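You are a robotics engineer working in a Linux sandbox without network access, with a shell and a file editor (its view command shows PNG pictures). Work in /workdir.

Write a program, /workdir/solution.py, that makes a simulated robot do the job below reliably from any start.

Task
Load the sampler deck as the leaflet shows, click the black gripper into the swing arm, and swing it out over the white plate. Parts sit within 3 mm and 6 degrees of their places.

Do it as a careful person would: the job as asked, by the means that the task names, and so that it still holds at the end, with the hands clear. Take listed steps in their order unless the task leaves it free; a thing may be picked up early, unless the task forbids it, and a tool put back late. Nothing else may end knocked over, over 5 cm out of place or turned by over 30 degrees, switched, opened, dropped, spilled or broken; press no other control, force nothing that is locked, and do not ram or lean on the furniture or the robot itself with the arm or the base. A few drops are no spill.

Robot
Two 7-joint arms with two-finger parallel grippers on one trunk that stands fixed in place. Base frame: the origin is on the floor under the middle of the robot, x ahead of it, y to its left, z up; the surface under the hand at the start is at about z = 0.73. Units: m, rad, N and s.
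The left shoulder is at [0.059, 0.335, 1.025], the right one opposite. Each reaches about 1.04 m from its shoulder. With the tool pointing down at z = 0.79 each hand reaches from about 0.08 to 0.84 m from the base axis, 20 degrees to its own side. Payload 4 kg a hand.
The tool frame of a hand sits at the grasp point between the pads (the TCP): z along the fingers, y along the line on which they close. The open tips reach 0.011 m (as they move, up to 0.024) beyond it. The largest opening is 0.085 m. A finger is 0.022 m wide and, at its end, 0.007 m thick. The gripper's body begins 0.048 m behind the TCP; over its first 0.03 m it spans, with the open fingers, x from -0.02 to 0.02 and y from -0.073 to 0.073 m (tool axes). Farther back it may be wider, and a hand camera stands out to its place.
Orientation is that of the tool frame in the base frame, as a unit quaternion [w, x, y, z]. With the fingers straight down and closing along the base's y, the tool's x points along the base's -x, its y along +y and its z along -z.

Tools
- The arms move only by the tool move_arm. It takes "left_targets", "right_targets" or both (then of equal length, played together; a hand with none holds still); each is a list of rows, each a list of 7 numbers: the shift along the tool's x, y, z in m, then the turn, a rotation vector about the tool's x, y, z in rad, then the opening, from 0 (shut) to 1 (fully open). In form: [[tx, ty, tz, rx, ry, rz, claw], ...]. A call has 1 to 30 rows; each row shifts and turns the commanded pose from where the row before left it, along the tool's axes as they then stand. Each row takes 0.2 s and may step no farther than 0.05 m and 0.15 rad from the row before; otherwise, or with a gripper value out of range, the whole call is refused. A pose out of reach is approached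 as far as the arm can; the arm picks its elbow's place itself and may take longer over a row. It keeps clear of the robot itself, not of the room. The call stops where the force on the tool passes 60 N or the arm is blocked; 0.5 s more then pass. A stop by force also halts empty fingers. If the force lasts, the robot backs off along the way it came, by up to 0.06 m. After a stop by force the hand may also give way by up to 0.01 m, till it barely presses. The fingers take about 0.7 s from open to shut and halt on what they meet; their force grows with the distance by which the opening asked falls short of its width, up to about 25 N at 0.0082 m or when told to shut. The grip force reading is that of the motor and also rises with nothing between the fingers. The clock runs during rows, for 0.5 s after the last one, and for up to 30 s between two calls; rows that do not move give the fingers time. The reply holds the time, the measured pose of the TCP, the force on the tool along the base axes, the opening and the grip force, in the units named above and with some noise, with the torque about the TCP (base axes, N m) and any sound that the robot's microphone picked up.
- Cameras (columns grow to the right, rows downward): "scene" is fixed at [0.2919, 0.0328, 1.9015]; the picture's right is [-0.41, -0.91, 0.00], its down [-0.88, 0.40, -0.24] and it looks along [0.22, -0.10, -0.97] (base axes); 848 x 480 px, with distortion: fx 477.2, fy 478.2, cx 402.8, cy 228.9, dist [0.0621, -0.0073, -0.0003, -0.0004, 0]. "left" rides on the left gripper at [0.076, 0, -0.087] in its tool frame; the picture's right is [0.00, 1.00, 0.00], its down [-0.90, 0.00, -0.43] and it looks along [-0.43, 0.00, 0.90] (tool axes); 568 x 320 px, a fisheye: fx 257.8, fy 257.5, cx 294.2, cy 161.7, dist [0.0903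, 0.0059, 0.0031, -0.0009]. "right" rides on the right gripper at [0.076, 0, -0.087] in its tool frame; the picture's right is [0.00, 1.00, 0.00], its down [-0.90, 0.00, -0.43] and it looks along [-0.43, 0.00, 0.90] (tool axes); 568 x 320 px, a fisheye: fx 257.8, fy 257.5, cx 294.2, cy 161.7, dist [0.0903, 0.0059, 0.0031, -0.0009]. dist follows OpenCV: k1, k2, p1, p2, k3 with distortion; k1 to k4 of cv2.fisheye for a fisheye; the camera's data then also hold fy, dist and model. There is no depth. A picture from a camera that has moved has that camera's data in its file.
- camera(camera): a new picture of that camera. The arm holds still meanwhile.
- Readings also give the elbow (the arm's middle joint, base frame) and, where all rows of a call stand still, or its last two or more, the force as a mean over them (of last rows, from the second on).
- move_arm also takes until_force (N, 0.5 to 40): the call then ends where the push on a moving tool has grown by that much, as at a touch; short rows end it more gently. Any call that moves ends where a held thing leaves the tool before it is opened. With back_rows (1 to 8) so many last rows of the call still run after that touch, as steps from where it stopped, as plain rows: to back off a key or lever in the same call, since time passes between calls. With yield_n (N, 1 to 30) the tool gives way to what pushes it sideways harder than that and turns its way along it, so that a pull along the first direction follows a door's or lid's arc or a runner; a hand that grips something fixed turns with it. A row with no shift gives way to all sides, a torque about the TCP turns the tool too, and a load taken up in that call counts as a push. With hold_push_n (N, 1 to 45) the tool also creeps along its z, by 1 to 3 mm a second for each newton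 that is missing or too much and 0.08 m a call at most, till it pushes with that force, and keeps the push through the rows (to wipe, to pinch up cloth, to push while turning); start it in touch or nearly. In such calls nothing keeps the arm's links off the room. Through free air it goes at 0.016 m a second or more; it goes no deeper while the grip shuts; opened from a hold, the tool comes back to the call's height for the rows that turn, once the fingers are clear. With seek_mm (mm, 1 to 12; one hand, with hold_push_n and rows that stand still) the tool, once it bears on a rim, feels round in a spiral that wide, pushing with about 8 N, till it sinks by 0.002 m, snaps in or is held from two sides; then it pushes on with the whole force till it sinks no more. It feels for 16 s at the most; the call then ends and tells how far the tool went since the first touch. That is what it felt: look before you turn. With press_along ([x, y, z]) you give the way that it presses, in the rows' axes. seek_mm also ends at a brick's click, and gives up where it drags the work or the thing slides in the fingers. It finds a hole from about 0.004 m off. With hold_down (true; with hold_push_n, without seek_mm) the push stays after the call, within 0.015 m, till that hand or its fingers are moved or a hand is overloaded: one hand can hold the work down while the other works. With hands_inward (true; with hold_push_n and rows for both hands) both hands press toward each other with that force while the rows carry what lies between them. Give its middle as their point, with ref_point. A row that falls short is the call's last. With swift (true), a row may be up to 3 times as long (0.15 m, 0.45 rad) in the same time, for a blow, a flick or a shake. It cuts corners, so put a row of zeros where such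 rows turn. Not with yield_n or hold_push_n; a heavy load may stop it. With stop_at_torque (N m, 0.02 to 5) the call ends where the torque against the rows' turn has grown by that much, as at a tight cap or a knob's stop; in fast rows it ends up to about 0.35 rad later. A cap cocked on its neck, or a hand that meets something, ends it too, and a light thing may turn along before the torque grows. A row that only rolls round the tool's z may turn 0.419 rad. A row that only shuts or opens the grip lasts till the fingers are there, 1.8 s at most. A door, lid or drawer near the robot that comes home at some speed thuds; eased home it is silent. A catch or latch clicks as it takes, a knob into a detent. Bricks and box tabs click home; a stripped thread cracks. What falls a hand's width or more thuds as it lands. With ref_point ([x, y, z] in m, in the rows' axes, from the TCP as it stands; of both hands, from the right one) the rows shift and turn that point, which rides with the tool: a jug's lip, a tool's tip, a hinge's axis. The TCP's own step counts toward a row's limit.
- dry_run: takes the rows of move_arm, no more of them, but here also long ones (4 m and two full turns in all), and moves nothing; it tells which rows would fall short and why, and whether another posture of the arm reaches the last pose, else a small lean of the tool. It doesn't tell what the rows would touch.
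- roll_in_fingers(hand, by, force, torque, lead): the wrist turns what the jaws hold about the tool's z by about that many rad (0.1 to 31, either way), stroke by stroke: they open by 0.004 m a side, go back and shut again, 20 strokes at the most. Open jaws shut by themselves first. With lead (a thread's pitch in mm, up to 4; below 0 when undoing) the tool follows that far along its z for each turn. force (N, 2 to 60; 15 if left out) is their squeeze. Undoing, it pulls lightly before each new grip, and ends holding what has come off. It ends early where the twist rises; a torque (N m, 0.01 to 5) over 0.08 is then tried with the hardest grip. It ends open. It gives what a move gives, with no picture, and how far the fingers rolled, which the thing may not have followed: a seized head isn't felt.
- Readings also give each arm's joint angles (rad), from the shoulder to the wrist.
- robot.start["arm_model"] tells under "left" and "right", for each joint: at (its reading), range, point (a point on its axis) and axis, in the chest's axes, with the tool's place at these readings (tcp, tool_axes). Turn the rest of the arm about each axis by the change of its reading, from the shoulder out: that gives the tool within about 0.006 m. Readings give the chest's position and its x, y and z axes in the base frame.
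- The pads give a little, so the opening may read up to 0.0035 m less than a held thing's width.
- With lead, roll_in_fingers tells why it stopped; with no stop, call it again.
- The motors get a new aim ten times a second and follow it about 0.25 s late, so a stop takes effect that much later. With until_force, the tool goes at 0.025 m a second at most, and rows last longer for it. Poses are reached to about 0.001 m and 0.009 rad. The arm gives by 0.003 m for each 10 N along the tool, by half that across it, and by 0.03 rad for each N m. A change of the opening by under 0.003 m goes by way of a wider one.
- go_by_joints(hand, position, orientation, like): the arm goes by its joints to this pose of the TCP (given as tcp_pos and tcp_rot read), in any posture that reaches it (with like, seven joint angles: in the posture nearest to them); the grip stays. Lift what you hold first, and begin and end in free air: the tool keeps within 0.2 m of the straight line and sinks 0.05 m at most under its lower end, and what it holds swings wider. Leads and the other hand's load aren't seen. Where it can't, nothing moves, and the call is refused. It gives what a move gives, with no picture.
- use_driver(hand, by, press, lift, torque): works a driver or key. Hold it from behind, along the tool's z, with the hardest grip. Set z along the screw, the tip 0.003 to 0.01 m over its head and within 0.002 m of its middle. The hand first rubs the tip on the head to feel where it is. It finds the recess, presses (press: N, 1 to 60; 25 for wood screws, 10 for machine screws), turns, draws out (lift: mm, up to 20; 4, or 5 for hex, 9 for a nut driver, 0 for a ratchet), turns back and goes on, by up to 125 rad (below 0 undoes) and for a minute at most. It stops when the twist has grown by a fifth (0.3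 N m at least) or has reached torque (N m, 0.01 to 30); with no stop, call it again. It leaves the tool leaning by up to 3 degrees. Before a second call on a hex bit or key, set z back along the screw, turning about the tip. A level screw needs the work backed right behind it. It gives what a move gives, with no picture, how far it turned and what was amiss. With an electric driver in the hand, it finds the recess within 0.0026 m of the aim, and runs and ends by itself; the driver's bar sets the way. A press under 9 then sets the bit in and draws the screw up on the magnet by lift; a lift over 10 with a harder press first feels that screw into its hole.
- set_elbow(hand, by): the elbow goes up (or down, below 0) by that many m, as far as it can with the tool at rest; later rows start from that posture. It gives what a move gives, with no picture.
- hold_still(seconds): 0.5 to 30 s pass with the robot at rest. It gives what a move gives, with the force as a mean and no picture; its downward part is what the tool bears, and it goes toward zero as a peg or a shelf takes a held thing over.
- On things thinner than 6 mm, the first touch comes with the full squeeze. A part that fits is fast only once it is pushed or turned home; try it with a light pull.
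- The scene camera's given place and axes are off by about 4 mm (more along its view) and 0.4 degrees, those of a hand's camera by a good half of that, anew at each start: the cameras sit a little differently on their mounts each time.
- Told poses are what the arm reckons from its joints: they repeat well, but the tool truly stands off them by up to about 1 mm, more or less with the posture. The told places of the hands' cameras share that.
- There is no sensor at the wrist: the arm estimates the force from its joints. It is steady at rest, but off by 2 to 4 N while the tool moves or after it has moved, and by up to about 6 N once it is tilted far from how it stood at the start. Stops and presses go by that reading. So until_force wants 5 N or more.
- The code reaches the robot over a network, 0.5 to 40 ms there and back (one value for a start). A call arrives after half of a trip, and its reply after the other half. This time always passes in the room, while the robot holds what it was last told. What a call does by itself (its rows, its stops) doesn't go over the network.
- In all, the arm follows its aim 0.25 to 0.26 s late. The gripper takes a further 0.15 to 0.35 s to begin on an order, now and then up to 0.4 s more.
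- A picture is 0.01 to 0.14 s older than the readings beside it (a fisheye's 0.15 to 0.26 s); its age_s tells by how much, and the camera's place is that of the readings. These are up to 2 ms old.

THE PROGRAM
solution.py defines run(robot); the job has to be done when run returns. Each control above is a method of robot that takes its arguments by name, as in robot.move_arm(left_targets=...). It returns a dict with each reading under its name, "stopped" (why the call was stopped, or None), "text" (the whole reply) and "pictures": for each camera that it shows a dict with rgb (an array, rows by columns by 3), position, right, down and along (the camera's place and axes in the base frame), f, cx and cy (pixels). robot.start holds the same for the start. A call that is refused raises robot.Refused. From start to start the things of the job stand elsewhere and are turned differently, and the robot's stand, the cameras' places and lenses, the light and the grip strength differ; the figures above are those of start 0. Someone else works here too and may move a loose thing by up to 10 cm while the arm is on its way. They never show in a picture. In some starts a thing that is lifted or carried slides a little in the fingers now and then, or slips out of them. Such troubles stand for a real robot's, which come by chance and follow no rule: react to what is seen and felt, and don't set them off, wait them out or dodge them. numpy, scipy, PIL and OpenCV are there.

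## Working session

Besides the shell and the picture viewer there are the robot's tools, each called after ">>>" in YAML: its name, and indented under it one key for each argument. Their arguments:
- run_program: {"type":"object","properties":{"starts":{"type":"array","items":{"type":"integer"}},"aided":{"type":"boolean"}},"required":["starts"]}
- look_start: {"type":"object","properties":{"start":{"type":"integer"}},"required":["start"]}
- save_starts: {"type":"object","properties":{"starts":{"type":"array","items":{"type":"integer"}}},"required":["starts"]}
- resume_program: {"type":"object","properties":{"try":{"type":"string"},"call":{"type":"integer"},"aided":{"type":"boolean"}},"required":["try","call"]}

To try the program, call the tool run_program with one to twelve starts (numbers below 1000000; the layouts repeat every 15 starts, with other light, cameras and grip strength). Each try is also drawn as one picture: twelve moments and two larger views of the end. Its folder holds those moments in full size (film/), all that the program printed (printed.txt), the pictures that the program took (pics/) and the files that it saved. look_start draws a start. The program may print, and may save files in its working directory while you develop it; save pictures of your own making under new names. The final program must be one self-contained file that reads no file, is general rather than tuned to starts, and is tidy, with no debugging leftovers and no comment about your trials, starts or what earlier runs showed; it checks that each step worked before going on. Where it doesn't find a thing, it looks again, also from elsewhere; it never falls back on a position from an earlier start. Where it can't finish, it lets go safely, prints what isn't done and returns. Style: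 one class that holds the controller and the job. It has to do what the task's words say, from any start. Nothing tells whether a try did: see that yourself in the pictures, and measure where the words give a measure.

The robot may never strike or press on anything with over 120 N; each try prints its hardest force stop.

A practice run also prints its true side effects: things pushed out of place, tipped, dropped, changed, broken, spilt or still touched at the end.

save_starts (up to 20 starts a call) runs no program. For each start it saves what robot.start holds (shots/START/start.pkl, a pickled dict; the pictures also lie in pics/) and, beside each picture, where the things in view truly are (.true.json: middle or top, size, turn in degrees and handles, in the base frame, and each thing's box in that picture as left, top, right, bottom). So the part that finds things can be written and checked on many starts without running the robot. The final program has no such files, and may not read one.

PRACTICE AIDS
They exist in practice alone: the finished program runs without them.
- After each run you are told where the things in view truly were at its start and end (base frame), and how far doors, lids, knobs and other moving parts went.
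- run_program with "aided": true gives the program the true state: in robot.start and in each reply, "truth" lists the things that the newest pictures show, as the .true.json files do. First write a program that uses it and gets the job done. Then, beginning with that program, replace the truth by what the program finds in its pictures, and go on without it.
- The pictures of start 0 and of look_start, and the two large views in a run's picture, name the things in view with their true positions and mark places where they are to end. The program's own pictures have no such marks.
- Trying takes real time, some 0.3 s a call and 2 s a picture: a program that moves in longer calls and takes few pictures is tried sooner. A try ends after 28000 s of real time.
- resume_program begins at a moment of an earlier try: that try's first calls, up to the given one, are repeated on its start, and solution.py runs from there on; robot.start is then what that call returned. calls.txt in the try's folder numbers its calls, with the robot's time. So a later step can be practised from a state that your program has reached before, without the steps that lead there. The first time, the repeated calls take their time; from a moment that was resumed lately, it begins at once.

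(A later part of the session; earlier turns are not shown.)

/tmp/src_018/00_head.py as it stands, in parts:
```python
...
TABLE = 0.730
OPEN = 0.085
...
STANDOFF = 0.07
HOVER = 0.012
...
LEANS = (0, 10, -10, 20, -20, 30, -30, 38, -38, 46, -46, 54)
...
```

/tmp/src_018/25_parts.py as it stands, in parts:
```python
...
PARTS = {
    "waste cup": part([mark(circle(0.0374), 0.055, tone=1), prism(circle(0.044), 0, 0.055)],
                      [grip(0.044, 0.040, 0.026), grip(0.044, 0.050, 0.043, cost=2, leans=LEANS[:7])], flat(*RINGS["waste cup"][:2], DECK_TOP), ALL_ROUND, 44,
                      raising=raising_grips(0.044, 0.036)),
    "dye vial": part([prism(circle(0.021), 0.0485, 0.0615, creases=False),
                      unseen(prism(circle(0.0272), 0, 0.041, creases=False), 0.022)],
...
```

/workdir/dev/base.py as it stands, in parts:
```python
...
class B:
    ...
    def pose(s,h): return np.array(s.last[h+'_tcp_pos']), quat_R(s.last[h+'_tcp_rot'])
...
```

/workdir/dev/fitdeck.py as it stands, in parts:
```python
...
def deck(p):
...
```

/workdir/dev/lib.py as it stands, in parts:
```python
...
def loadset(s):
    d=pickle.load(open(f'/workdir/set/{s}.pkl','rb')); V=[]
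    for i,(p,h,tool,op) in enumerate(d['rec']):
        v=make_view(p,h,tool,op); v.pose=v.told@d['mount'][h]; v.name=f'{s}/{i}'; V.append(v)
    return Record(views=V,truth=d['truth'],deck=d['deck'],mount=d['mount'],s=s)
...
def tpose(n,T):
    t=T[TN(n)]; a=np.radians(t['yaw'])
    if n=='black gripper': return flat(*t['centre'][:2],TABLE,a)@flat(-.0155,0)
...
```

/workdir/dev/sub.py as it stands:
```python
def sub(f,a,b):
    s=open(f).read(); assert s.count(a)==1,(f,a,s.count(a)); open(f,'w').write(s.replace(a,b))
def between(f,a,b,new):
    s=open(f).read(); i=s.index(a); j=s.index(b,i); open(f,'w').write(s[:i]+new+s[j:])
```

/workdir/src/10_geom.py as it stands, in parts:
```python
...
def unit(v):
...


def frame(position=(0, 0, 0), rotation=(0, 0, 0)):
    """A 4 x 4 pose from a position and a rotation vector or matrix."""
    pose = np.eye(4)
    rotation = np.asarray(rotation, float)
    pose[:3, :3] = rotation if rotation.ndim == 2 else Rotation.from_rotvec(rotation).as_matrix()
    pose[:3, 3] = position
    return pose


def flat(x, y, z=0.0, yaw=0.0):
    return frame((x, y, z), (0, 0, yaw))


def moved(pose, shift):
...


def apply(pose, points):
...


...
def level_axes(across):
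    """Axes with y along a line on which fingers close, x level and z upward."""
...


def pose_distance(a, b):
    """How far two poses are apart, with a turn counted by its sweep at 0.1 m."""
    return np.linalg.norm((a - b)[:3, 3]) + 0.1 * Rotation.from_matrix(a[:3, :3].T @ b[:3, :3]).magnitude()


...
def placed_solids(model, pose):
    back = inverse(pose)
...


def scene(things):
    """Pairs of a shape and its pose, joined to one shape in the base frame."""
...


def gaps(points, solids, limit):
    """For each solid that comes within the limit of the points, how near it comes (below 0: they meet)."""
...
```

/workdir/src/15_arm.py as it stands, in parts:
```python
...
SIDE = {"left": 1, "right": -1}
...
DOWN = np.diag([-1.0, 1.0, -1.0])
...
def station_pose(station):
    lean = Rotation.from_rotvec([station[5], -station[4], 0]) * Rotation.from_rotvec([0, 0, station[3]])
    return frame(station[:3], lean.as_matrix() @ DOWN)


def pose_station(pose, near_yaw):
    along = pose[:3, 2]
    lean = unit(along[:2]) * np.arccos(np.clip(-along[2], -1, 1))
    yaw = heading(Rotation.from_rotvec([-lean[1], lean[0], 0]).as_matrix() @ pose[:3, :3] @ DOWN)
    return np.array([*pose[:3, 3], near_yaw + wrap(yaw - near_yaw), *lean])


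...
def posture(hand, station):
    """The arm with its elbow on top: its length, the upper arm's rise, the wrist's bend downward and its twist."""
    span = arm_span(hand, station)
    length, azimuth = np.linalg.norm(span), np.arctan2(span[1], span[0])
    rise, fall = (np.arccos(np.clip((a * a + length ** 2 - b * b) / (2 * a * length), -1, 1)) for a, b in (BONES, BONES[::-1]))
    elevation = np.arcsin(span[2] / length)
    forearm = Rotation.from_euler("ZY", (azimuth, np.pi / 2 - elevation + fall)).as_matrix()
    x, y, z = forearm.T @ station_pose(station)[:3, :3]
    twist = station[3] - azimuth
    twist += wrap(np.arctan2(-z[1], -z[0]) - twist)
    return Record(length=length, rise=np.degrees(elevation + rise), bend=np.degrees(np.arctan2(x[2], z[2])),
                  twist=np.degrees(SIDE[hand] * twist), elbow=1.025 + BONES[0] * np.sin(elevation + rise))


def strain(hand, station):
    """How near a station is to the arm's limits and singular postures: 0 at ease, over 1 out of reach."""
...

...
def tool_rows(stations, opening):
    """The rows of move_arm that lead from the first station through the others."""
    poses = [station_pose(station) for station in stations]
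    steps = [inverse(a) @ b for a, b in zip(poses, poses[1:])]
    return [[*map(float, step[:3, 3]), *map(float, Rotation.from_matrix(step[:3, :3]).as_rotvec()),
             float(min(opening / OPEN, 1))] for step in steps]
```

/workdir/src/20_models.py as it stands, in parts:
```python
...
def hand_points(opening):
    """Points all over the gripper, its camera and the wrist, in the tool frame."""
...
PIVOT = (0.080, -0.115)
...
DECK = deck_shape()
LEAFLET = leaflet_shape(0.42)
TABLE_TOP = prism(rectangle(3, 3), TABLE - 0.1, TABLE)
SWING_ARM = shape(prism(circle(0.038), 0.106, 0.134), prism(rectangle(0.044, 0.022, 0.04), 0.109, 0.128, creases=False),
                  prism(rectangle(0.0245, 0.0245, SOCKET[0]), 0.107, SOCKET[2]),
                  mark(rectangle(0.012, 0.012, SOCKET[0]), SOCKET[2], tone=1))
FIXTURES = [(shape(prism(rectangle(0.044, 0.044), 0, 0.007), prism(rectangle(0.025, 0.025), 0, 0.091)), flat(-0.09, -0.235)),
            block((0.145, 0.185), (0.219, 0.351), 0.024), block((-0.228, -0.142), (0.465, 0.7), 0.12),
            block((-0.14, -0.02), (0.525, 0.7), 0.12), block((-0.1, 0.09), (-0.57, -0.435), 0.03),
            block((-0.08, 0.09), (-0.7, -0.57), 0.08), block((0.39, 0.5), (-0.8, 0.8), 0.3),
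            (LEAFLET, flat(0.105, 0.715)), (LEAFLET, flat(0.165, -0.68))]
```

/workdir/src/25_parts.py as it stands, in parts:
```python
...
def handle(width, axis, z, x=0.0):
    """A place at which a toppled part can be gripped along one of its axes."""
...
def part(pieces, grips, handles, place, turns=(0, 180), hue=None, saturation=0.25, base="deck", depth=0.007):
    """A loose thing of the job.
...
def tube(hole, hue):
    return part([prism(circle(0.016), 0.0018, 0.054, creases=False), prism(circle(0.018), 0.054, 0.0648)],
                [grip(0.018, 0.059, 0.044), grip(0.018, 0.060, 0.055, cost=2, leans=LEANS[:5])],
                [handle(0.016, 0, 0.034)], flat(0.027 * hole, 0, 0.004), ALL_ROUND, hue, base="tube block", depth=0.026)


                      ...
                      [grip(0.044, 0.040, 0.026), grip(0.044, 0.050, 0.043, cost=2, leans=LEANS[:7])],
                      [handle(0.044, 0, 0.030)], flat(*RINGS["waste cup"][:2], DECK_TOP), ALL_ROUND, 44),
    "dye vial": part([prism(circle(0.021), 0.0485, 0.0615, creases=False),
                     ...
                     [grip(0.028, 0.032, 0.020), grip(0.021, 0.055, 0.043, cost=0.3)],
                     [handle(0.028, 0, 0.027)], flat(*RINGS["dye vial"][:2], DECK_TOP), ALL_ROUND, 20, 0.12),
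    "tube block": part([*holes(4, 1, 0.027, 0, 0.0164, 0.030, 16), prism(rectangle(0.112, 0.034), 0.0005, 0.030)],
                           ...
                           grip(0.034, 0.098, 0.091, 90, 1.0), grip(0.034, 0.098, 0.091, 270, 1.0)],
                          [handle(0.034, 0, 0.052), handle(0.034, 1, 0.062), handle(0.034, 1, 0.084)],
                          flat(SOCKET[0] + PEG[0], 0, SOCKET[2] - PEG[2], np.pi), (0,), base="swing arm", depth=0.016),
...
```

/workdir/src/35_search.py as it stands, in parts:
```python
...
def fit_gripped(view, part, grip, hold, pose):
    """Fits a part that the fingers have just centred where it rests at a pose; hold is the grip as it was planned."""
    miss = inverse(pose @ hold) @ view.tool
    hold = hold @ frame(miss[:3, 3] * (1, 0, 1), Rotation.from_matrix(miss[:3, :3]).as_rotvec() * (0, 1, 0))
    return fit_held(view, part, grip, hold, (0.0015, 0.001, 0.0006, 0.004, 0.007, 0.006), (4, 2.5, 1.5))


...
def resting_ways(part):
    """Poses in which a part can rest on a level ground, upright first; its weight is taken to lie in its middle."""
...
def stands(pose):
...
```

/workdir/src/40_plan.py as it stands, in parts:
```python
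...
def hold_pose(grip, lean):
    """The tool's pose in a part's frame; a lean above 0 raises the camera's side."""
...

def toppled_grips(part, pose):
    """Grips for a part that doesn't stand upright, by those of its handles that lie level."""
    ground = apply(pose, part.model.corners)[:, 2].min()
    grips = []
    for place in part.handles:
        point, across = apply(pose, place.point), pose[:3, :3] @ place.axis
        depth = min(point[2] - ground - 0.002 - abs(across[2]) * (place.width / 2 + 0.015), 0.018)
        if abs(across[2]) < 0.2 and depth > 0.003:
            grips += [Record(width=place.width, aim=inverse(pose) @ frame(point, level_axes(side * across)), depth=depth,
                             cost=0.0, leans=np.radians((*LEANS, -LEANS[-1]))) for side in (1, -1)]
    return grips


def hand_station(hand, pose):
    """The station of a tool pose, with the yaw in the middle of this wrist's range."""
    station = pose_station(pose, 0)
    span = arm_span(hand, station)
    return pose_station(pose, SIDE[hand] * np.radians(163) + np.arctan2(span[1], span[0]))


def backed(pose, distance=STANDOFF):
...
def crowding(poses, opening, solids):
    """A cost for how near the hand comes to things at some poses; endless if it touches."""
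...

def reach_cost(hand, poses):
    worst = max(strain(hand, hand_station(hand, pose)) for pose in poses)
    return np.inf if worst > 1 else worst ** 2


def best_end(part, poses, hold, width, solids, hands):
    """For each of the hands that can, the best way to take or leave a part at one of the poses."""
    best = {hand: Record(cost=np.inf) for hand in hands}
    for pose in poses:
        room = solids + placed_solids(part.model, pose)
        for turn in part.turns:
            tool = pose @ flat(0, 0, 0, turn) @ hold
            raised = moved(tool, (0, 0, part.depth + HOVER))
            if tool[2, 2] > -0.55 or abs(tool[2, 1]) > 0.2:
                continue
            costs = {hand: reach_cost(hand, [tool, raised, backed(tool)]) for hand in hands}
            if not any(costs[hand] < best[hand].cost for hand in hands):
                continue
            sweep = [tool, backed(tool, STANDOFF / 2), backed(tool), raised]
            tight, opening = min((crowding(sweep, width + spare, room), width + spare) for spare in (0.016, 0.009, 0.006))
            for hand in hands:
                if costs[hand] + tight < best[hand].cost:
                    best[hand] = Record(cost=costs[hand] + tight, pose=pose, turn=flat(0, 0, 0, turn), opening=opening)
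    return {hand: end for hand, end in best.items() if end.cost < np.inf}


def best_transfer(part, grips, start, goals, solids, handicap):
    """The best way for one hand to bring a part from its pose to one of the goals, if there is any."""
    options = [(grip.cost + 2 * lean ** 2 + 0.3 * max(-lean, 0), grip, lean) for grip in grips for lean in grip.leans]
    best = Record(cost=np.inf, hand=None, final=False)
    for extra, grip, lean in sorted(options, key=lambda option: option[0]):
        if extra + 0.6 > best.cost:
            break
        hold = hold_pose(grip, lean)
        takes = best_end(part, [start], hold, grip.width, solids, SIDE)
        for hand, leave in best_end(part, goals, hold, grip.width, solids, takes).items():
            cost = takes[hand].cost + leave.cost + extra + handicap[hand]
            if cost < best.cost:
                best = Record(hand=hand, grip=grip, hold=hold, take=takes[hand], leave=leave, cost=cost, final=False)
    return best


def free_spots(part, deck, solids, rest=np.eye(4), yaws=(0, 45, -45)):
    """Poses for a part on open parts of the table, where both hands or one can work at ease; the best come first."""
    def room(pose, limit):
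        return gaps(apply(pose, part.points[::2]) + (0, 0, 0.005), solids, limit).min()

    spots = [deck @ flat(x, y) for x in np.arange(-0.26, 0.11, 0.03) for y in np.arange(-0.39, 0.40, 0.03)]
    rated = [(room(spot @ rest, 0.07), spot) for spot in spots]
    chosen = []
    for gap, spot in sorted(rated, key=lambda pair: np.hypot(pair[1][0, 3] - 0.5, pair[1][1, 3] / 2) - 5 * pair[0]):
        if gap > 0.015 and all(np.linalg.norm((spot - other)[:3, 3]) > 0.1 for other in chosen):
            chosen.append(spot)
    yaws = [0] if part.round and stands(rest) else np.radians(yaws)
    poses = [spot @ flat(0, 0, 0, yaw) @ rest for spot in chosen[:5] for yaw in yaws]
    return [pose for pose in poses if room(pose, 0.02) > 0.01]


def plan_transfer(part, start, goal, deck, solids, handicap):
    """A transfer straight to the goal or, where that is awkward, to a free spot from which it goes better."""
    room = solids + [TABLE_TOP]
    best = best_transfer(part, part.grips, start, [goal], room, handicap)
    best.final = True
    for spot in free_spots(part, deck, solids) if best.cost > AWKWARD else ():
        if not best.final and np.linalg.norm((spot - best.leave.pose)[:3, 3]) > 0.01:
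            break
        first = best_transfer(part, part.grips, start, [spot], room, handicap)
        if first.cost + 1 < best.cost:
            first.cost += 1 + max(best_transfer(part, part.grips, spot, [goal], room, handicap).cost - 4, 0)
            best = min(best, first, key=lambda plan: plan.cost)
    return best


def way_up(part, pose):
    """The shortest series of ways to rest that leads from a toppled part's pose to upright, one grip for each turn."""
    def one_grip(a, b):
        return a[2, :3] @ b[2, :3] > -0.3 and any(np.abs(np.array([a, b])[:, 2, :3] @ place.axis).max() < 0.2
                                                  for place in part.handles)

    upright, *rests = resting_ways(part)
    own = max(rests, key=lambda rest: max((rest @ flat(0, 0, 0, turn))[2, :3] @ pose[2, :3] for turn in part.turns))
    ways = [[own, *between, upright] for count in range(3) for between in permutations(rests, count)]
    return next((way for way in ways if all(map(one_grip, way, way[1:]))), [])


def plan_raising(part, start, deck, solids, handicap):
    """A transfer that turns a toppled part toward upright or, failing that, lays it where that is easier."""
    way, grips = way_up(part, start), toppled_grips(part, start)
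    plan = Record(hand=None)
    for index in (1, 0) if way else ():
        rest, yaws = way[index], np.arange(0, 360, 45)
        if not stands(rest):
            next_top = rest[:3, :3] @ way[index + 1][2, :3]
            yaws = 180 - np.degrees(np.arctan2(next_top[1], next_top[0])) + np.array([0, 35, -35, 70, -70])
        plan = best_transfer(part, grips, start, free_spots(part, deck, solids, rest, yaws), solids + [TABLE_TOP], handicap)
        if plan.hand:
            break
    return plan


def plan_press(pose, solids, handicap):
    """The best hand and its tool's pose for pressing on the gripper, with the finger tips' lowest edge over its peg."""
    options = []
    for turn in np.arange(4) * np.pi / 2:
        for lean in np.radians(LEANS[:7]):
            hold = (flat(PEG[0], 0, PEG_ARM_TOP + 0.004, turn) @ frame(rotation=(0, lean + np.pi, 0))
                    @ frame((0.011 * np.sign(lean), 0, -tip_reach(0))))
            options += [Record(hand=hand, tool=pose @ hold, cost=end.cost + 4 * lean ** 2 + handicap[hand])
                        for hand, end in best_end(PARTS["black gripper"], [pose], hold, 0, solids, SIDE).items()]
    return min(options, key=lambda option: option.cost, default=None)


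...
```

```bash
cd /workdir && python - <<'E'
exec(open('dev/sub.py').read())
f='src/40_plan.py'
sub(f,'''        for turn in part.turns:
            tool = pose @ flat(0, 0, 0, turn) @ hold
            raised = moved(tool, (0, 0, part.depth + HOVER))
            if tool[2, 2] > -0.55 or abs(tool[2, 1]) > 0.2:
                continue''','''        for turn in part.turns if abs(pose[2, 2]) > 0.9 or not part.round else [0]:
            tool = pose @ flat(0, 0, 0, turn) @ hold
            raised = moved(tool, (0, 0, part.depth + HOVER))
            if tool[2, 2] > -0.35:
                continue''')
sub(f,'''        room = solids + placed_solids(part.model, pose)
        for turn''','''        room = solids + placed_solids(part.model, pose)
        for turn''')
between(f,'def toppled_grips','def hand_station','''def toppled_grips(part, pose):
    """Grips for a part that doesn't stand upright, by those of its handles that lie about level."""
    ground = apply(pose, part.model.corners)[:, 2].min()
    grips = []
    for place in part.handles:
        point, across = apply(pose, place.point), pose[:3, :3] @ place.axis
        depth = min(point[2] - ground - 0.002 - abs(across[2]) * (place.width / 2 + 0.012), 0.018)
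        if abs(across[2]) < 0.65 and depth > 0.003:
            grips += [Record(width=place.width, aim=inverse(pose) @ frame(point, level_axes(side * across)), depth=depth,
                             cost=0.0, leans=np.radians((*LEANS, -LEANS[-1]))) for side in (1, -1)]
    return grips


''')
between(f,'    def one_grip','    upright, *rests','''    def one_grip(a, b):
        """Tells whether the hand can come from one direction that is steep enough in both poses."""
        ups = np.array([a[2, :3], b[2, :3]])
        views = [ups - np.outer(ups @ place.axis, place.axis) for place in part.handles]
        return any((view @ unit(unit(view).sum(0))).min() > 0.55 for view in views)

''')
sub(f,'''        views = [ups - np.outer(ups @ place.axis, place.axis) for place in part.handles]
        return any((view @ unit(unit(view).sum(0))).min() > 0.55 for view in views)''','''        pairs = [ups - np.outer(ups @ place.axis, place.axis) for place in part.handles]
        return any((pair @ unit(unit(pair).sum(0))).min() > 0.55 for pair in pairs)''')
E
cat > dev/t20.py <<'E'
"""Monte Carlo of raising plans: t20.py parts N sets..."""
from lib import *
names=[n for n in PARTS if any(k in n for k in sys.argv[1].split(','))]; N=int(sys.argv[2]); H={'left':0,'right':0}
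for s in map(int,sys.argv[3:]):
    rng=np.random.default_rng(s); d=loadset(s); P={n:tpose(n,d.truth) for n in PARTS}; T=d.truth['deck leaflet']
    P['deck']=d.deck; P['swing arm']=d.deck@flat(*PIVOT,0,-np.pi/2)
    fixed=[(m,d.deck@p) for m,p in FIXTURES]+[(LEAFLET,flat(*T['centre'][:2],TABLE,np.radians(T['yaw']+90))@flat(-.0965,0)),(DECK,d.deck),(SWING_ARM,P['swing arm'])]
    for n,p in PARTS.items():
        goal=P[p.base]@p.place
        if n in names:
            solids=scene(fixed+[(PARTS[k].model,P[k]) for k in PARTS if k!=n]).solids; out=f'{s} {n}:'; t=time.time(); rests=resting_ways(p)[1:]
            for i in range(N):
                k=0 if p.round else rng.integers(len(rests))
                while 1:
                    a=rng.uniform(0,7); r=rng.uniform(.03,.1); pose=flat(*P[n][:2,3]+(r*np.cos(a),r*np.sin(a)),TABLE,rng.uniform(0,7))@rests[k]
                    if gaps(apply(pose,np.r_[p.points,p.model.edges[:,:3]])+(0,0,.003),solids,.01).min()>.004: break
                out+=f' [{k}]'
                for step in range(6):
                    if stands(pose): break
                    q=plan_raising(p,pose,d.deck,solids,H)
                    if not q.hand: out+='NONE(%.2f,%.2f,gap%d)'%(*pose[:2,3],1000*gaps(apply(pose,p.points)+(0,0,.003),solids,.1).min()); break
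                    out+=f'{q.hand[0]}{q.cost:.0f}'; pose=q.leave.pose
                else: out+='LOOP'
            print(out,'%.0fs'%(time.time()-t),flush=True)
        P[n]=goal
E
ls set; nproc; cd dev; for s in 0 3 7 10; do python t20.py red,green,vial,cup,gripper,blue,block 6 $s > /tmp/t20_$s.txt 2>&1 & done; wait; cat /tmp/t20_*.txt
```

```text
0.pkl
1.pkl
10.pkl
11.pkl
12.pkl
13.pkl
14.pkl
2.pkl
3.pkl
4.pkl
5.pkl
6.pkl
7.pkl
8.pkl
9.pkl
2
0 waste cup: [0]NONE(0.91,-0.41,gap62) [0]r3 [0]r3 [0]NONE(0.89,-0.42,gap54) [0]r4l2l2l2l2l2LOOP [0]NONE(0.93,-0.47,gap31) 27s
0 dye vial: [0]r3 [0]r3l3l3l3l3l3LOOP [0]r3 [0]r3 [0]r3r3r3r3r3r3LOOP [0]r3l3l3l3l3l3LOOP 94s
0 tube block: [1]l2l1r1r1r1r1LOOP [1]l3r1r1r1r1r1LOOP [2]l2l1l1l1l1l1LOOP [2]l2l1l1l1l1l1LOOP [1]r3r1l1l1l1l1LOOP [2]r3r1r1r1r1r1LOOP 217s
0 blue trough: [0]r3r1r3 [1]l1r3 [0]l2l2r3 [2]l2l3r1r3 [0]l2r3 [0]l2l2r3 78s
0 green tube: [0]l4l4l4l4l4l4LOOP [0]l4l4l4 [0]l4l4 [0]l4r4 [0]l4r4l4l4l4l4LOOP [0]l4l4l4l4 101s
0 red tube: [0]NONE(0.91,0.13,gap15) [0]l5 [0]NONE(0.95,0.19,gap20) [0]NONE(0.92,0.23,gap52) [0]NONE(0.91,0.15,gap14) [0]NONE(0.93,0.24,gap61) 7s
0 black gripper: [4]r3 [0]NONE(0.41,-0.08,gap49) [1]NONE(0.43,-0.14,gap77) [5]r5l5l5l5l5l5LOOP [2]NONE(0.40,-0.32,gap12) [6]NONE(0.38,-0.17,gap100) 37s
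10 waste cup: [0]r3 [0]r4 [0]r3r2r3 [0]r2r2r3 [0]r2r3 [0]r2r3 37s
10 dye vial: [0]r3r4 [0]r3 [0]r4 [0]r4 [0]r4 [0]r4 22s
10 tube block: [2]l5r1l1l1l1l1LOOP [0]l1l1l1l1l1l1LOOP [1]l2l1l1l1l1l1LOOP [0]l1l1l1l1l1l1LOOP [2]l3r1l1l1l1l1LOOP [0]r1r1l1l1l1l1LOOP 288s
10 blue trough: [2]l2l4r3 [1]r4 [2]l2l4r3 [1]l1l4 [2]l4r3 [1]r4 73s
10 green tube: [0]l4 [0]NONE(0.78,0.30,gap42) [0]r4 [0]l4l4 [0]l4l4 [0]l5 23s
10 red tube: [0]l5 [0]r4 [0]r4 [0]r4 [0]r5l4 [0]l4 27s
10 black gripper: [6]r3r3l3l3l3l3LOOP [1]NONE(0.45,-0.10,gap98) [2]NONE(0.45,-0.17,gap12) [2]NONE(0.47,-0.14,gap51) [0]NONE(0.47,-0.13,gap78) [6]l3l3l3l3l3l3LOOP 76s
3 waste cup: [0]NONE(0.89,-0.41,gap22) [0]NONE(0.81,-0.51,gap13) [0]r3 [0]NONE(0.89,-0.44,gap15) [0]r2 [0]r3 11s
3 dye vial: [0]r3 [0]r3r4 [0]r4 [0]r3r3r3r3r3r3LOOP [0]r3r3r3r3r3r3LOOP [0]r3r4 68s
3 tube block: [0]l1r1r1r1r1r1LOOP [0]l1l1l1l1l1l1LOOP [0]l1l1l1l1l1l1LOOP [2]r2r1r1r1r1r1LOOP [0]l1l1l1l1l1l1LOOP [0]l1l1l1l1l1l1LOOP 244s
3 blue trough: [2]l2l3 [1]l3 [2]l2r3 [2]l2r3 [2]l2r3 [1]l1r3 91s
3 green tube: [0]l4l4 [0]l4 [0]l4l4l4l4l4l4LOOP [0]l4 [0]l4l6 [0]r4 56s
3 red tube: [0]l4 [0]l4 [0]l4 [0]NONE(0.40,0.39,gap6) [0]r4 [0]l4 21s
3 black gripper: [9]l5l5l5l5l5l5LOOP [9]r5l5l5l5l5l5LOOP [9]r5l5l5l5l5l5LOOP [8]l1 [8]r1 [3]NONE(0.43,-0.02,gap67) 69s
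7 waste cup: [0]r2 [0]NONE(0.53,-0.42,gap5) [0]l3 [0]r2 [0]r2r2r3 [0]r2 22s
7 dye vial: [0]r3 [0]r5 [0]r3 [0]l4 [0]r3l3l3l3l3l3LOOP [0]r4 48s
7 tube block: [2]l2r1l1r1r1r1LOOP [0]l1r1r1r1r1r1LOOP [2]r2r1r1r1r1r1LOOP [1]r2l1r1r1r1r1LOOP [0]l1r1l1r1r1r1LOOP [2]r2r1r1r1r1r1LOOP 236s
7 blue trough: [1]l3 [1]l1l3 [0]l4r2 [1]l1l3 [2]l2r2l1r1r1l3LOOP [0]l3r2 77s
7 green tube: [0]l4l4l4l4l4l4LOOP [0]l5 [0]r4 [0]l4r4r4r4r4r4LOOP [0]r5 [0]l5 71s
7 red tube: [0]l7 [0]NONE(0.75,0.08,gap12) [0]l6 [0]NONE(0.69,0.06,gap6) [0]l4l4l4l4l4l4LOOP [0]l4r4r4r4r4r4LOOP 66s
7 black gripper: [8]r1l1 [1]NONE(0.79,-0.42,gap45) [2]NONE(0.79,-0.40,gap57) [5]r5r5r5r5r5r5LOOP [5]NONE(0.81,-0.41,gap30) [1]NONE(0.91,-0.31,gap42) 39s
```

```bash
cd /workdir && python - <<'E'
exec(open('dev/sub.py').read())
f='src/40_plan.py'
between(f,'def toppled_grips','def hand_station','''def toppled_grips(part, pose):
    """Grips for a part that doesn't stand upright, by those of its handles that lie about level."""
    ground = apply(pose, part.model.corners)[:, 2].min()
    grips = []
    for place in part.handles:
        point, across = apply(pose, place.point), pose[:3, :3] @ place.axis
        room = point[2] - ground - 0.002 - abs(across[2]) * (place.width / 2 + 0.012)
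        if abs(across[2]) < 0.65 and room > 0.003:
            grips += [Record(width=place.width, aim=inverse(pose) @ frame(point, level_axes(side * across)), depth=depth,
                             cost=(0.016 - depth) * 60, leans=np.radians((*LEANS, -LEANS[-1])))
                      for side in (1, -1) for depth in {min(room, 0.016), min(room, 0.009)}]
    return grips


''')
between(f,'def plan_raising','def plan_press','''def plan_raising(part, start, deck, solids, handicap):
    """A transfer that turns a toppled part toward upright or, failing that, lays it where that can be done."""
    def step(pose, goals):
        return best_transfer(part, toppled_grips(part, pose), pose, goals, solids + [TABLE_TOP], handicap)

    way = way_up(part, start)
    spots = [free_spots(part, deck, solids, rest, range(0, 360, 45)) for rest in way[:3]]
    for index in (1, 0) if way else ():
        plan = step(start, spots[index])
        if plan.hand and stands(way[index]):
            return plan
        for pose in spots[index] if plan.hand else ():
            plan = step(start, [pose])
            if plan.hand and step(pose, spots[index + 1][:16]).hand:
                return plan
    return Record(hand=None)


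''')
f='src/25_parts.py'
sub(f,'[handle(0.016, 0, 0.034)], flat(0.027','[handle(0.016, 0, 0.034), handle(0.065, 2, 0.0325)],\n                flat(0.027')
sub(f,'[handle(0.044, 0, 0.030)], flat','[handle(0.044, 0, 0.030), handle(0.055, 2, 0.0275)],\n                      flat')
sub(f,'[handle(0.028, 0, 0.027)], flat','[handle(0.028, 0, 0.027), handle(0.062, 2, 0.031)],\n                     flat')
sub(f,'handle(0.034, 0, 0.052)','handle(0.034, 0, 0.046)')
E
cd dev; for s in 0 7; do timeout 550 python t20.py red,green,vial,cup,gripper,block 6 $s > /tmp/t20_$s.txt 2>&1 & done; wait; cat /tmp/t20_[07].txt
```

```text
0 waste cup: [0]r3l3 [0]r3 [0]r3 [0]NONE(0.89,-0.42,gap54) [0]r3r2 [0]NONE(0.93,-0.47,gap31) 24s
0 dye vial: [0]r3 [0]r3l3 [0]r3 [0]r3 [0]r2l3 [0]r3l3 44s
0 tube block: [1]l4r3 [1]r3l3 [2]l5r3 [2]l5r3 [1]r5r3 [2]r2r4 102s
0 green tube: [0]r5 [0]l2l4 [0]l3l4 [0]l5 [0]l4l4 [0]l4l4 42s
0 red tube: [0]NONE(0.95,0.26,gap30) [0]NONE(0.82,0.26,gap6) [0]NONE(0.81,0.15,gap4) [0]l7r4 [0]l5 [0]NONE(0.91,0.13,gap15) 10s
7 waste cup: [0]r2 [0]r1l2 [0]l2 [0]r2 [0]r1l2 [0]r2 26s
7 dye vial: [0]r3 [0]r5 [0]r3 [0]l3 [0]r3l3 [0]r4 25s
7 tube block: [2]l5r3 [0]l1r3 [2]r4r3 [1]r4r3 [0]l3 [2]r4r3 102s
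7 green tube: [0]r5 [0]r6 [0]l2l5 [0]l5 [0]l3l5 [0]l4l5 27s
7 red tube: [0]l4 [0]l8 [0]l3l5 [0]l7 [0]NONE(0.69,0.06,gap6) [0]l5l5 17s
```

```bash
cd /workdir/dev && timeout 400 python -m cProfile -s cumtime t20.py gripper 2 0 2>&1 | head -40 | cut -c1-130
```

```text
(no output)
```

```bash
cd /workdir/dev && cat > t21.py <<'E'
from lib import *
import cProfile,pstats
p=PARTS['black gripper']; rests=resting_ways(p); H={'left':0,'right':0}
d=loadset(0); solids=scene([(DECK,d.deck)]).solids
for k,r in enumerate(rests[1:]):
    way=way_up(p,r); out=f'{k} {r[2,:3].round(2)} way {[w[2,:3].round(1).tolist() for w in way[1:]]} '
    # pure geometry: which holds are clear of table and part at both ends
    for g in toppled_grips(p,r):
        ok=[]
        for l in g.leans:
            h=hold_pose(g,l); res=[]
            for pose in (r,way[1]):
                pose=flat(0.5,0,TABLE)@pose; tool=pose@h
                gp=gaps(np.concatenate([apply(q,hand_points(round(g.width+0.006,3))) for q in (tool,backed(tool,0.035),backed(tool))]),placed_solids(p.model,pose)+[TABLE_TOP],0.02).min()
                res.append(round(gp*1000,1) if tool[2,2]<-0.35 else None)
            if None not in res: ok.append((round(np.degrees(l)),*map(float,res)))
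        if ok: out+=f'\n     z{g.aim[2,3]:.3f} d{g.depth:.3f} {ok}'
    print(out)
E
timeout 200 python t21.py | cut -c1-200
```

```text
0 [-0.28  0.93 -0.24] way [[0.0, 0.0, 1.0]] 
     z0.046 d0.016 [(38, 2.7, -8.9), (46, 2.3, 2.3), (54, 0.5, 0.5)]
     z0.046 d0.009 [(38, 2.6, -5.3), (46, 2.3, 2.3), (54, 2.3, 2.3)]
     z0.046 d0.016 [(-38, 2.7, 2.7), (-46, 2.3, 2.3), (-54, 0.5, 0.5)]
     z0.046 d0.009 [(-38, 2.6, 2.6), (-46, 2.3, 2.3), (-54, 2.3, 2.3)]
1 [-0.28 -0.93 -0.24] way [[0.0, 0.0, 1.0]] 
     z0.046 d0.016 [(-38, 2.7, 2.7), (-46, 2.3, 2.3), (-54, 0.5, 0.5)]
     z0.046 d0.009 [(-38, 2.6, 2.6), (-46, 2.3, 2.3), (-54, 2.3, 2.3)]
     z0.046 d0.016 [(38, 2.7, -8.9), (46, 2.3, 2.3), (54, 0.5, 0.5)]
     z0.046 d0.009 [(38, 2.6, -5.3), (46, 2.3, 2.3), (54, 2.3, 2.3)]
2 [-0.61  0.79  0.08] way [[0.0, 0.0, 1.0]] 
     z0.046 d0.015 [(20, 2.7, -4.6), (30, 1.9, 1.9), (38, -1.0, -1.0), (46, -2.2, -2.2), (54, -2.6, -2.6)]
     z0.046 d0.009 [(20, 3.4, -1.8), (30, 2.3, 2.3), (38, 1.1, 1.1), (46, -0.1, -0.1), (54, -2.6, -2.6)]
     z0.046 d0.015 [(-20, 2.7, 2.7), (-30, 1.9, 1.9), (-38, -1.0, -1.0), (-46, -2.2, -2.2), (-54, -2.6, -2.6)]
     z0.046 d0.009 [(-20, 3.4, 3.4), (-30, 2.3, 2.3), (-38, 1.1, 1.1), (-46, -0.1, -0.1), (-54, -2.6, -2.6)]
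3 [-0.61 -0.79  0.08] way [[0.0, 0.0, 1.0]] 
     z0.046 d0.015 [(-20, 2.7, 2.7), (-30, 1.9, 1.9), (-38, -1.0, -1.0), (-46, -2.2, -2.2), (-54, -2.6, -2.6)]
     z0.046 d0.009 [(-20, 3.4, 3.4), (-30, 2.3, 2.3), (-38, 1.1, 1.1), (-46, -0.1, -0.1), (-54, -2.6, -2.6)]
     z0.046 d0.015 [(20, 2.7, -4.6), (30, 1.9, 1.9), (38, -1.0, -1.0), (46, -2.2, -2.2), (54, -2.6, -2.6)]
     z0.046 d0.009 [(20, 3.4, -1.8), (30, 2.3, 2.3), (38, 1.1, 1.1), (46, -0.1, -0.1), (54, -2.6, -2.6)]
4 [1. 0. 0.] way [[0.0, 0.0, 1.0]] 
     z0.062 d0.009 [(-30, 3.8, 3.8), (-38, 3.8, 3.8), (-46, 3.8, 3.8), (-54, -3.2, 3.8)]
     z0.062 d0.014 [(-30, 2.7, 3.8), (-38, 2.6, 3.8), (-46, 2.5, 3.8), (-54, -8.4, 2.6)]
     z0.062 d0.009 [(30, 3.8, 3.8), (38, 3.8, 3.8), (46, 3.8, 3.8), (54, 3.8, 3.8)]
     z0.062 d0.014 [(30, 2.7, 3.8), (38, 2.6, 3.5), (46, 2.5, 3.5), (54, 2.4, 2.6)]
     z0.084 d0.009 [(-30, 3.8, 3.8), (-38, 3.8, 3.8), (-46, 3.8, 3.8), (-54, -3.2, 3.8)]
     z0.084 d0.014 [(-30, 2.7, 3.8), (-38, 2.6, 3.8), (-46, 2.5, 3.8), (-54, -8.4, 3.8)]
     z0.084 d0.009 [(30, 3.8, 3.8), (38, 3.8, 3.8), (46, 3.8, 3.8), (54, 3.8, 3.8)]
     z0.084 d0.014 [(30, 2.7, 3.8), (38, 2.6, 3.8), (46, 2.5, 3.8), (54, 2.4, 3.8)]
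5 [ 0.  0. -1.] way [[-0.3, 0.9, -0.2], [0.0, 0.0, 1.0]] 
     z0.046 d0.016 [(10, 3.8, -21.8), (20, 3.7, 0.2), (30, 3.7, 3.7), (38, 3.6, 3.6), (46, 3.5, 3.5), (54, 3.4, 3.4)]
     z0.046 d0.009 [(10, 3.8, -19.0), (20, 3.8, 3.8), (30, 3.8, 3.8), (38, 3.8, 3.8), (46, 3.8, 3.8), (54, 3.8, 3.8)]
     z0.046 d0.016 [(-10, 3.8, 3.8), (-20, 3.7, 3.7), (-30, 3.7, 3.7), (-38, 3.6, 3.6), (-46, 3.5, 3.5), (-54, 3.4, 3.4)]
     z0.046 d0.009 [(-10, 3.8, 3.8), (-20, 3.8, 3.8), (-30, 3.8, 3.8), (-38, 3.8, 3.8), (-46, 3.8, 3.8), (-54, 3.8, 3.8)]
     z0.062 d0.016 [(30, -3.0, -9.7), (38, -3.0, -8.3), (46, -1.0, -7.1), (54, 0.3, -7.2)]
     z0.062 d0.009 [(30, -1.4, -6.9), (38, -2.3, -5.0), (46, -1.3, -3.4), (54, 2.5, -2.8)]
     z0.062 d0.016 [(-30, -3.0, -9.7), (-38, -3.0, -8.3), (-46, -1.0, -7.1), (-54, 0.3, -7.2)]
     z0.062 d0.009 [(-30, -1.4, -6.9), (-38, -2.3, -5.0), (-46, -1.3, -3.4), (-54, 2.5, -2.8)]
     z0.084 d0.016 [(30, -3.5, -15.0), (38, 0.9, -13.6), (46, 2.9, -12.4), (54, 3.8, -12.5)]
     z0.084 d0.009 [(30, -2.3, -12.2), (38, 1.3, -10.3), (46, 3.8, -8.7), (54, 3.8, -8.1)]
     z0.084 d0.016 [(-30, -3.5, -15.0), (-38, 0.9, -13.6), (-46, 2.9, -12.4), (-54, -6.4, -12.5)]
     z0.084 d0.009 [(-30, -2.9, -12.2), (-38, 1.3, -10.3), (-46, 3.8, -8.7), (-54, 0.6, -8.1)]
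6 [-0.47  0.   -0.88] way [[-0.3, 0.9, -0.2], [0.0, 0.0, 1.0]] 
     z0.046 d0.016 [(10, 3.8, -21.8), (20, 3.7, 0.2), (30, 3.7, 3.7), (38, 3.6, 3.6), (46, 3.5, 3.5), (54, 3.4, 3.4)]
     z0.046 d0.009 [(10, 3.8, -19.0), (20, 3.8, 3.8), (30, 3.8, 3.8), (38, 3.8, 3.8), (46, 3.8, 3.8), (54, 3.8, 3.8)]
     z0.046 d0.016 [(-10, 3.8, 3.8), (-20, 3.7, 3.7), (-30, 3.7, 3.7), (-38, 3.6, 3.6), (-46, 3.5, 3.5), (-54, 3.4, 3.4)]
     z0.046 d0.009 [(-10, 3.8, 3.8), (-20, 3.8, 3.8), (-30, 3.8, 3.8), (-38, 3.8, 3.8), (-46, 3.8, 3.8), (-54, 3.8, 3.8)]
     z0.062 d0.016 [(10, -3.5, -9.5), (20, -0.9, -7.7), (30, 1.5, -8.0), (38, 3.8, -8.9)]
     z0.062 d0.009 [(10, -2.9, -6.9), (20, 0.9, -4.9), (30, 1.3, -5.0), (38, 3.8, -5.8)]
     z0.062 d0.016 [(-10, -3.5, -9.5), (-20, -0.9, -7.7), (-30, 1.5, -8.0), (-38, 3.8, -8.9)]
     z0.062 d0.009 [(-10, -2.9, -6.9), (-20, 0.9, -4.9), (-30, 1.3, -5.0), (-38, 3.8, -5.8)]
     z0.084 d0.016 [(10, -0.4, -14.7), (20, 2.9, -13.0), (30, 3.8, -13.3), (38, 3.8, -14.2)]
     z0.084 d0.009 [(10, 1.5, -12.2), (20, 3.8, -10.2), (30, 3.8, -10.3), (38, 3.8, -11.0)]
     z0.084 d0.016 [(-10, -0.4, -14.7), (-20, 2.9, -13.0), (-30, 3.8, -13.3), (-38, 3.8, -14.2)]
     z0.084 d0.009 [(-10, -0.3, -12.2), (-20, 3.5, -10.2), (-30, 3.8, -10.3), (-38, 3.8, -11.0)]
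7 [-0.    0.96 -0.28] way [[0.0, 0.0, 1.0]] 
     z0.046 d0.016 [(38, 2.9, -12.3), (46, 2.3, 2.3), (54, 0.8, 0.8)]
     z0.046 d0.009 [(38, 3.1, -8.9), (46, 2.3, 2.3), (54, 2.3, 2.3)]
     z0.046 d0.016 [(-38, 2.9, 2.9), (-46, 2.3, 2.3), (-54, 0.8, 0.8)]
     z0.046 d0.009 [(-38, 3.1, 3.1), (-46, 2.3, 2.3), (-54, 2.3, 2.3)]
8 [-0.88  0.    0.47] way [[0.0, 0.0, 1.0]] 
     z0.062 d0.016 [(0, 3.5, 3.5), (10, 3.5, 3.5), (20, 3.5, 3.5), (30, 1.8, 1.8), (38, 2.5, 2.5), (46, 3.4, 3.4), (54, 1.8, 1.8)]
     z0.062 d0.009 [(0, 3.8, 3.8), (10, 3.8, 3.8), (20, 3.6, 3.6), (30, 3.8, 3.8), (38, 3.8, 3.8), (46, 3.8, 3.8), (54, 3.8, 3.8)]
     z0.062 d0.016 [(0, 3.8, 3.8), (-10, 3.8, 3.8), (-20, 3.6, 3.6), (-30, 1.8, 1.8), (-38, 2.5, 2.5), (-46, 3.4, 3.4), (-54, 1.8, 1.8)]
     z0.062 d0.009 [(0, 3.8, 3.8), (-10, 3.8, 3.8), (-20, 3.8, 3.8), (-30, 3.8, 3.8), (-38, 3.8, 3.8), (-46, 3.8, 3.8), (-54, 3.8, 3.8)]
     z0.084 d0.016 [(0, 3.8, 3.8), (10, 3.8, 3.8), (20, 3.8, 3.8), (30, 3.8, 3.8), (38, 3.8, 3.8), (46, 3.8, 3.8), (54, 3.8, 3.8)]
     z0.084 d0.009 [(0, 3.8, 3.8), (10, 3.8, 3.8), (20, 3.8, 3.8), (30, 3.8, 3.8), (38, 3.8, 3.8), (46, 3.8, 3.8), (54, 3.8, 3.8)]
     z0.084 d0.016 [(0, 3.8, 3.8), (-10, 3.8, 3.8), (-20, 3.8, 3.8), (-30, 3.8, 3.8), (-38, 3.8, 3.8), (-46, 3.8, 3.8), (-54, 3.8, 3.8)]
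     z0.084 d0.009 [(0, 3.8, 3.8), (-10, 3.8, 3.8), (-20, 3.8, 3.8), (-30, 3.8, 3.8), (-38, 3.8, 3.8), (-46, 3.8, 3.8), (-54, 3.8, 3.8)]
9 [-0.   -0.96 -0.28] way [[0.0, 0.0, 1.0]] 
     z0.046 d0.016 [(-38, 2.9, 2.9), (-46, 2.3, 2.3), (-54, 0.8, 0.8)]
     z0.046 d0.009 [(-38, 3.1, 3.1), (-46, 2.3, 2.3), (-54, 2.3, 2.3)]
     z0.046 d0.016 [(38, 2.9, -12.3), (46, 2.3, 2.3), (54, 0.8, 0.8)]
     z0.046 d0.009 [(38, 3.1, -8.9), (46, 2.3, 2.3), (54, 2.3, 2.3)]
```

```bash
cd /workdir && grep -n "Rotation" src/*.py | cut -c1-170 && python - <<'E'
exec(open('dev/sub.py').read())
f='src/10_geom.py'
between(f,'def frame','def flat','''def turning(vector):
    """The rotation matrix of a rotation vector."""
    return cv2.Rodrigues(np.array(vector, float))[0]


def turn_of(pose):
    """The rotation vector of a pose."""
    return Rotation.from_matrix(pose[:3, :3]).as_rotvec()


def frame(position=(0, 0, 0), rotation=(0, 0, 0)):
    """A 4 x 4 pose from a position and a rotation vector or matrix."""
    pose = np.eye(4)
    pose[:3, :3] = rotation if np.ndim(rotation) == 2 else turning(rotation)
    pose[:3, 3] = position
    return pose


''')
sub(f,'0.1 * Rotation.from_matrix(a[:3, :3].T @ b[:3, :3]).magnitude()','0.1 * np.linalg.norm(turn_of(inverse(a) @ b))')
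f='src/15_arm.py'
sub(f,'''    lean = Rotation.from_rotvec([station[5], -station[4], 0]) * Rotation.from_rotvec([0, 0, station[3]])
    return frame(station[:3], lean.as_matrix() @ DOWN)''','''    return frame(station[:3], turning((station[5], -station[4], 0)) @ turning((0, 0, station[3])) @ DOWN)''')
sub(f,'Rotation.from_rotvec([-lean[1], lean[0], 0]).as_matrix() @','turning((-lean[1], lean[0], 0)) @')
sub(f,'Rotation.from_euler("ZY", (azimuth, np.pi / 2 - elevation + fall)).as_matrix()','turning((0, 0, azimuth)) @ turning((0, np.pi / 2 - elevation + fall, 0))')
sub(f,'''    return [[*map(float, step[:3, 3]), *map(float, Rotation.from_matrix(step[:3, :3]).as_rotvec()),
             float(min(opening / OPEN, 1))] for step in steps]''','''    return [np.r_[step[:3, 3], turn_of(step), min(opening / OPEN, 1)].tolist() for step in steps]''')
sub('src/35_search.py','Rotation.from_matrix(miss[:3, :3]).as_rotvec()','turn_of(miss)')
f='src/40_plan.py'
between(f,'def reach_cost','def free_spots','''def reach_cost(hand, poses):
    worst = 0.0
    for pose in poses:
        worst = max(worst, strain(hand, hand_station(hand, pose)))
        if worst > 1:
            return np.inf
    return worst ** 2


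def best_end(part, poses, hold, width, solids, hands):
    """For each of the hands that can, the best way to take or leave a part at one of the poses."""
    best = {hand: Record(cost=np.inf) for hand in hands}
    for pose in poses if hands else ():
        for turn in part.turns if abs(pose[2, 2]) > 0.9 or not part.round else [0]:
            tool = pose @ flat(0, 0, 0, turn) @ hold
            if tool[2, 2] > -0.35:
                continue
            raised = moved(tool, (0, 0, part.depth + HOVER))
            costs = {hand: reach_cost(hand, [tool, raised, backed(tool)]) for hand in hands}
            if not any(costs[hand] < best[hand].cost for hand in hands):
                continue
            sweep = [tool, backed(tool, STANDOFF / 2), backed(tool), raised]
            room = solids + placed_solids(part.model, pose)
            tight, opening = min((crowding(sweep, width + spare, room), width + spare) for spare in (0.016, 0.009, 0.006))
            for hand in hands:
                if costs[hand] + tight < best[hand].cost:
                    best[hand] = Record(cost=costs[hand] + tight, pose=pose, turn=flat(0, 0, 0, turn), opening=opening)
    return {hand: end for hand, end in best.items() if end.cost < np.inf}


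def best_transfer(part, start, goals, solids, handicap):
    """The best way for one hand to bring a part from its pose to one of the goals, if there is any."""
    options = [(grip.cost + 2 * lean ** 2 + 0.3 * max(-lean, 0), grip, lean)
               for grip in (part.grips if stands(start) else toppled_grips(part, start)) for lean in grip.leans]
    best = Record(cost=np.inf, hand=None, final=False)
    for extra, grip, lean in sorted(options, key=lambda option: option[0]):
        hold = hold_pose(grip, lean)
        if extra + 0.6 > best.cost:
            break
        if all((goal @ flat(0, 0, 0, turn) @ hold)[2, 2] > -0.35 for goal in goals[:1] for turn in part.turns):
            continue
        takes = best_end(part, [start], hold, grip.width, solids, SIDE)
        for hand, leave in best_end(part, goals, hold, grip.width, solids, takes).items():
            cost = takes[hand].cost + leave.cost + extra + handicap[hand]
            if cost < best.cost:
                best = Record(hand=hand, grip=grip, hold=hold, take=takes[hand], leave=leave, cost=cost, final=False)
    return best


''')
s=open(f).read().replace('best_transfer(part, part.grips, ','best_transfer(part, '); open(f,'w').write(s)
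between(f,'    ways = [[own','def plan_press','''    ways = [[own, *between, upright] for count in range(3) for between in permutations(rests, count)]
    return min((way for way in ways if all(map(one_grip, way, way[1:]))), default=[],
               key=lambda way: (len(way), max(-a[2, :3] @ b[2, :3] for a, b in zip(way, way[1:]))))


def plan_raising(part, start, deck, solids, handicap):
    """A transfer that turns a toppled part toward upright or, failing that, lays it where that can be done."""
    room, way = solids + [TABLE_TOP], way_up(part, start)
    spots = [free_spots(part, deck, solids, rest, range(0, 360, 45)) for rest in way[:3]]
    for index in (1, 0) if way else ():
        plan = best_transfer(part, start, spots[index], room, handicap)
        if plan.hand and stands(way[index]):
            return plan
        for pose in spots[index] if plan.hand else ():
            if best_transfer(part, pose, spots[index + 1][:16], room, handicap).hand:
                plan = best_transfer(part, start, [pose], room, handicap)
                if plan.hand:
                    return plan
    return Record(hand=None)


''')
E
cd dev; for s in 0 7; do timeout 550 python t20.py gripper 8 $s > /tmp/t20_$s.txt 2>&1 & done; wait; cat /tmp/t20_[07].txt
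```

```text
src/00_head.py:11:from scipy.spatial.transform import Rotation
src/10_geom.py:11:    pose[:3, :3] = rotation if rotation.ndim == 2 else Rotation.from_rotvec(rotation).as_matrix()
src/10_geom.py:40:    return np.linalg.norm((a - b)[:3, 3]) + 0.1 * Rotation.from_matrix(a[:3, :3].T @ b[:3, :3]).magnitude()
src/15_arm.py:14:    lean = Rotation.from_rotvec([station[5], -station[4], 0]) * Rotation.from_rotvec([0, 0, station[3]])
src/15_arm.py:21:    yaw = heading(Rotation.from_rotvec([-lean[1], lean[0], 0]).as_matrix() @ pose[:3, :3] @ DOWN)
src/15_arm.py:27:    return frame(reply[hand + "_tcp_pos"], Rotation.from_quat([x, y, z, w]).as_matrix())
src/15_arm.py:45:    forearm = Rotation.from_euler("ZY", (azimuth, np.pi / 2 - elevation + fall)).as_matrix()
src/15_arm.py:91:    return [[*map(float, step[:3, 3]), *map(float, Rotation.from_matrix(step[:3, :3]).as_rotvec()),
src/35_search.py:134:    hold = hold @ frame(miss[:3, 3] * (1, 0, 1), Rotation.from_matrix(miss[:3, :3]).as_rotvec() * (0, 1, 0))
0 black gripper: [8]l1 [6]l3l1 [0]NONE(0.44,-0.34,gap37) [6]r4r3l1 [8]r1 [1]NONE(0.45,-0.16,gap59) [7]NONE(0.41,-0.13,gap63) [5]NONE(0.44,-0.15,gap29) 92s
7 black gripper: [9]NONE(0.92,-0.32,gap31) [6]r3r1 [8]r1 [3]NONE(0.84,-0.42,gap57) [4]NONE(0.80,-0.31,gap22) [2]NONE(0.91,-0.32,gap13) [2]NONE(0.81,-0.41,gap62) [4]NONE(0.88,-0.39,gap43) 27s
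```

```bash
cd /workdir/dev && cat > t21.py <<'E'
from lib import *
p=PARTS['black gripper']; rests=resting_ways(p); H={'left':0,'right':0}
d=loadset(0); solids=scene([(DECK,d.deck)]).solids
r=rests[2]
for g in toppled_grips(p,r):
  for l in g.leans:
    h=hold_pose(g,l)
    if h[2,2]>-0.35: continue
    out=f'd{g.depth:.3f} {np.degrees(l):.0f} z{h[2,2]:.2f} '
    for rest in (r,np.eye(4)):
      out+=' | '
      for yaw in range(0,360,45):
        pose=flat(0.43,-0.2,TABLE,np.radians(yaw))@rest; tool=pose@h
        rc=[reach_cost(k,[tool,moved(tool,(0,0,.028)),backed(tool)]) for k in SIDE]
        e=best_end(p,[pose],h,g.width,solids+[TABLE_TOP],SIDE)
        out+=''.join(k[0] if k in e else ('c' if c<9 else '.') for k,c in zip(SIDE,rc))+' '
    print(out)
print(np.array([s[:3,3] for s in free_spots(p,d.deck,solids,np.eye(4),[0])]))
E
python t21.py
```

```text
d0.016 -38 z-0.40  | cc .c .c .. .. .c .c .c  | .. .. .. c. .. .. .. .. 
d0.016 -46 z-0.52  | cc .c .. .. .. .c .c ..  | .. .c .. c. .. .. .. .. 
d0.016 -54 z-0.64  | c. .c .. .. .. .c .c ..  | .c .c .. c. .. .. .. .. 
d0.009 -38 z-0.40  | lr .r .r .. .. .r .r .r  | .. .. .. c. .. .. .. .. 
d0.009 -46 z-0.52  | lr .r .. .. .. .r .r ..  | .. .c .. c. .. .. .. .. 
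d0.009 -54 z-0.64  | l. .r .. .. .. .r .r ..  | .c .c .. c. .. .. .. .. 
d0.016 38 z-0.40  | cc .c .c .. .. .. .. ..  | .c .. .. c. .c .. .. .. 
d0.016 46 z-0.52  | cc .c .. .. .. .. .. ..  | .c .c .. c. .c .c .. .. 
d0.016 54 z-0.64  | c. .c .. .. .. .. .. ..  | .c .c .. c. .c .c .. .. 
d0.009 38 z-0.40  | lr .r .r .. .. .. .. ..  | .c .. .. c. .c .. .. .. 
d0.009 46 z-0.52  | lr .r .. .. .. .. .. ..  | .c .c .. c. .c .c .. .. 
d0.009 54 z-0.64  | l. .r .. .. .. .. .. ..  | .c .c .. c. .c .c .. .. 
[[ 0.3949 -0.0004  0.73  ]
 [ 0.4852  0.2394  0.73  ]
 [ 0.3951  0.1196  0.73  ]
 [ 0.3948 -0.1204  0.73  ]
 [ 0.6052  0.2393  0.73  ]]
```

```bash
cd /workdir && python - <<'E'
exec(open('dev/sub.py').read())
f='src/40_plan.py'
sub(f,'''            sweep = [tool, backed(tool, STANDOFF / 2), backed(tool), raised]
            room = solids + placed_solids(part.model, pose)
            tight, opening = min((crowding(sweep, width + spare, room), width + spare) for spare in (0.016, 0.009, 0.006))
''','''            sweep, own = [tool, backed(tool, STANDOFF / 2), backed(tool)], placed_solids(part.model, pose)
            tight, opening = min((crowding(sweep + [raised], opening, solids) + crowding(sweep, opening, own), opening)
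                                 for opening in width + np.array([0.016, 0.009, 0.006]))
''')
E
cd dev; for s in 0 7; do timeout 550 python t20.py gripper 10 $s > /tmp/t20_$s.txt 2>&1 & done; wait; cat /tmp/t20_[07].txt
```

```text
0 black gripper: [8]l1 [6]l3l1 [0]r5 [6]r2r2l1 [8]r1 [1]l2l4 [7]r5 [5]r1l4r3 [3]r5 [8]r1 54s
7 black gripper: [9]r3r4 [6]r2r1 [8]r1 [3]NONE(0.84,-0.42,gap57) [4]NONE(0.80,-0.31,gap22) [2]r4l5 [2]r6l5 [4]NONE(0.88,-0.39,gap43) [4]r2r3 [0]NONE(0.69,-0.24,gap19) 33s
```

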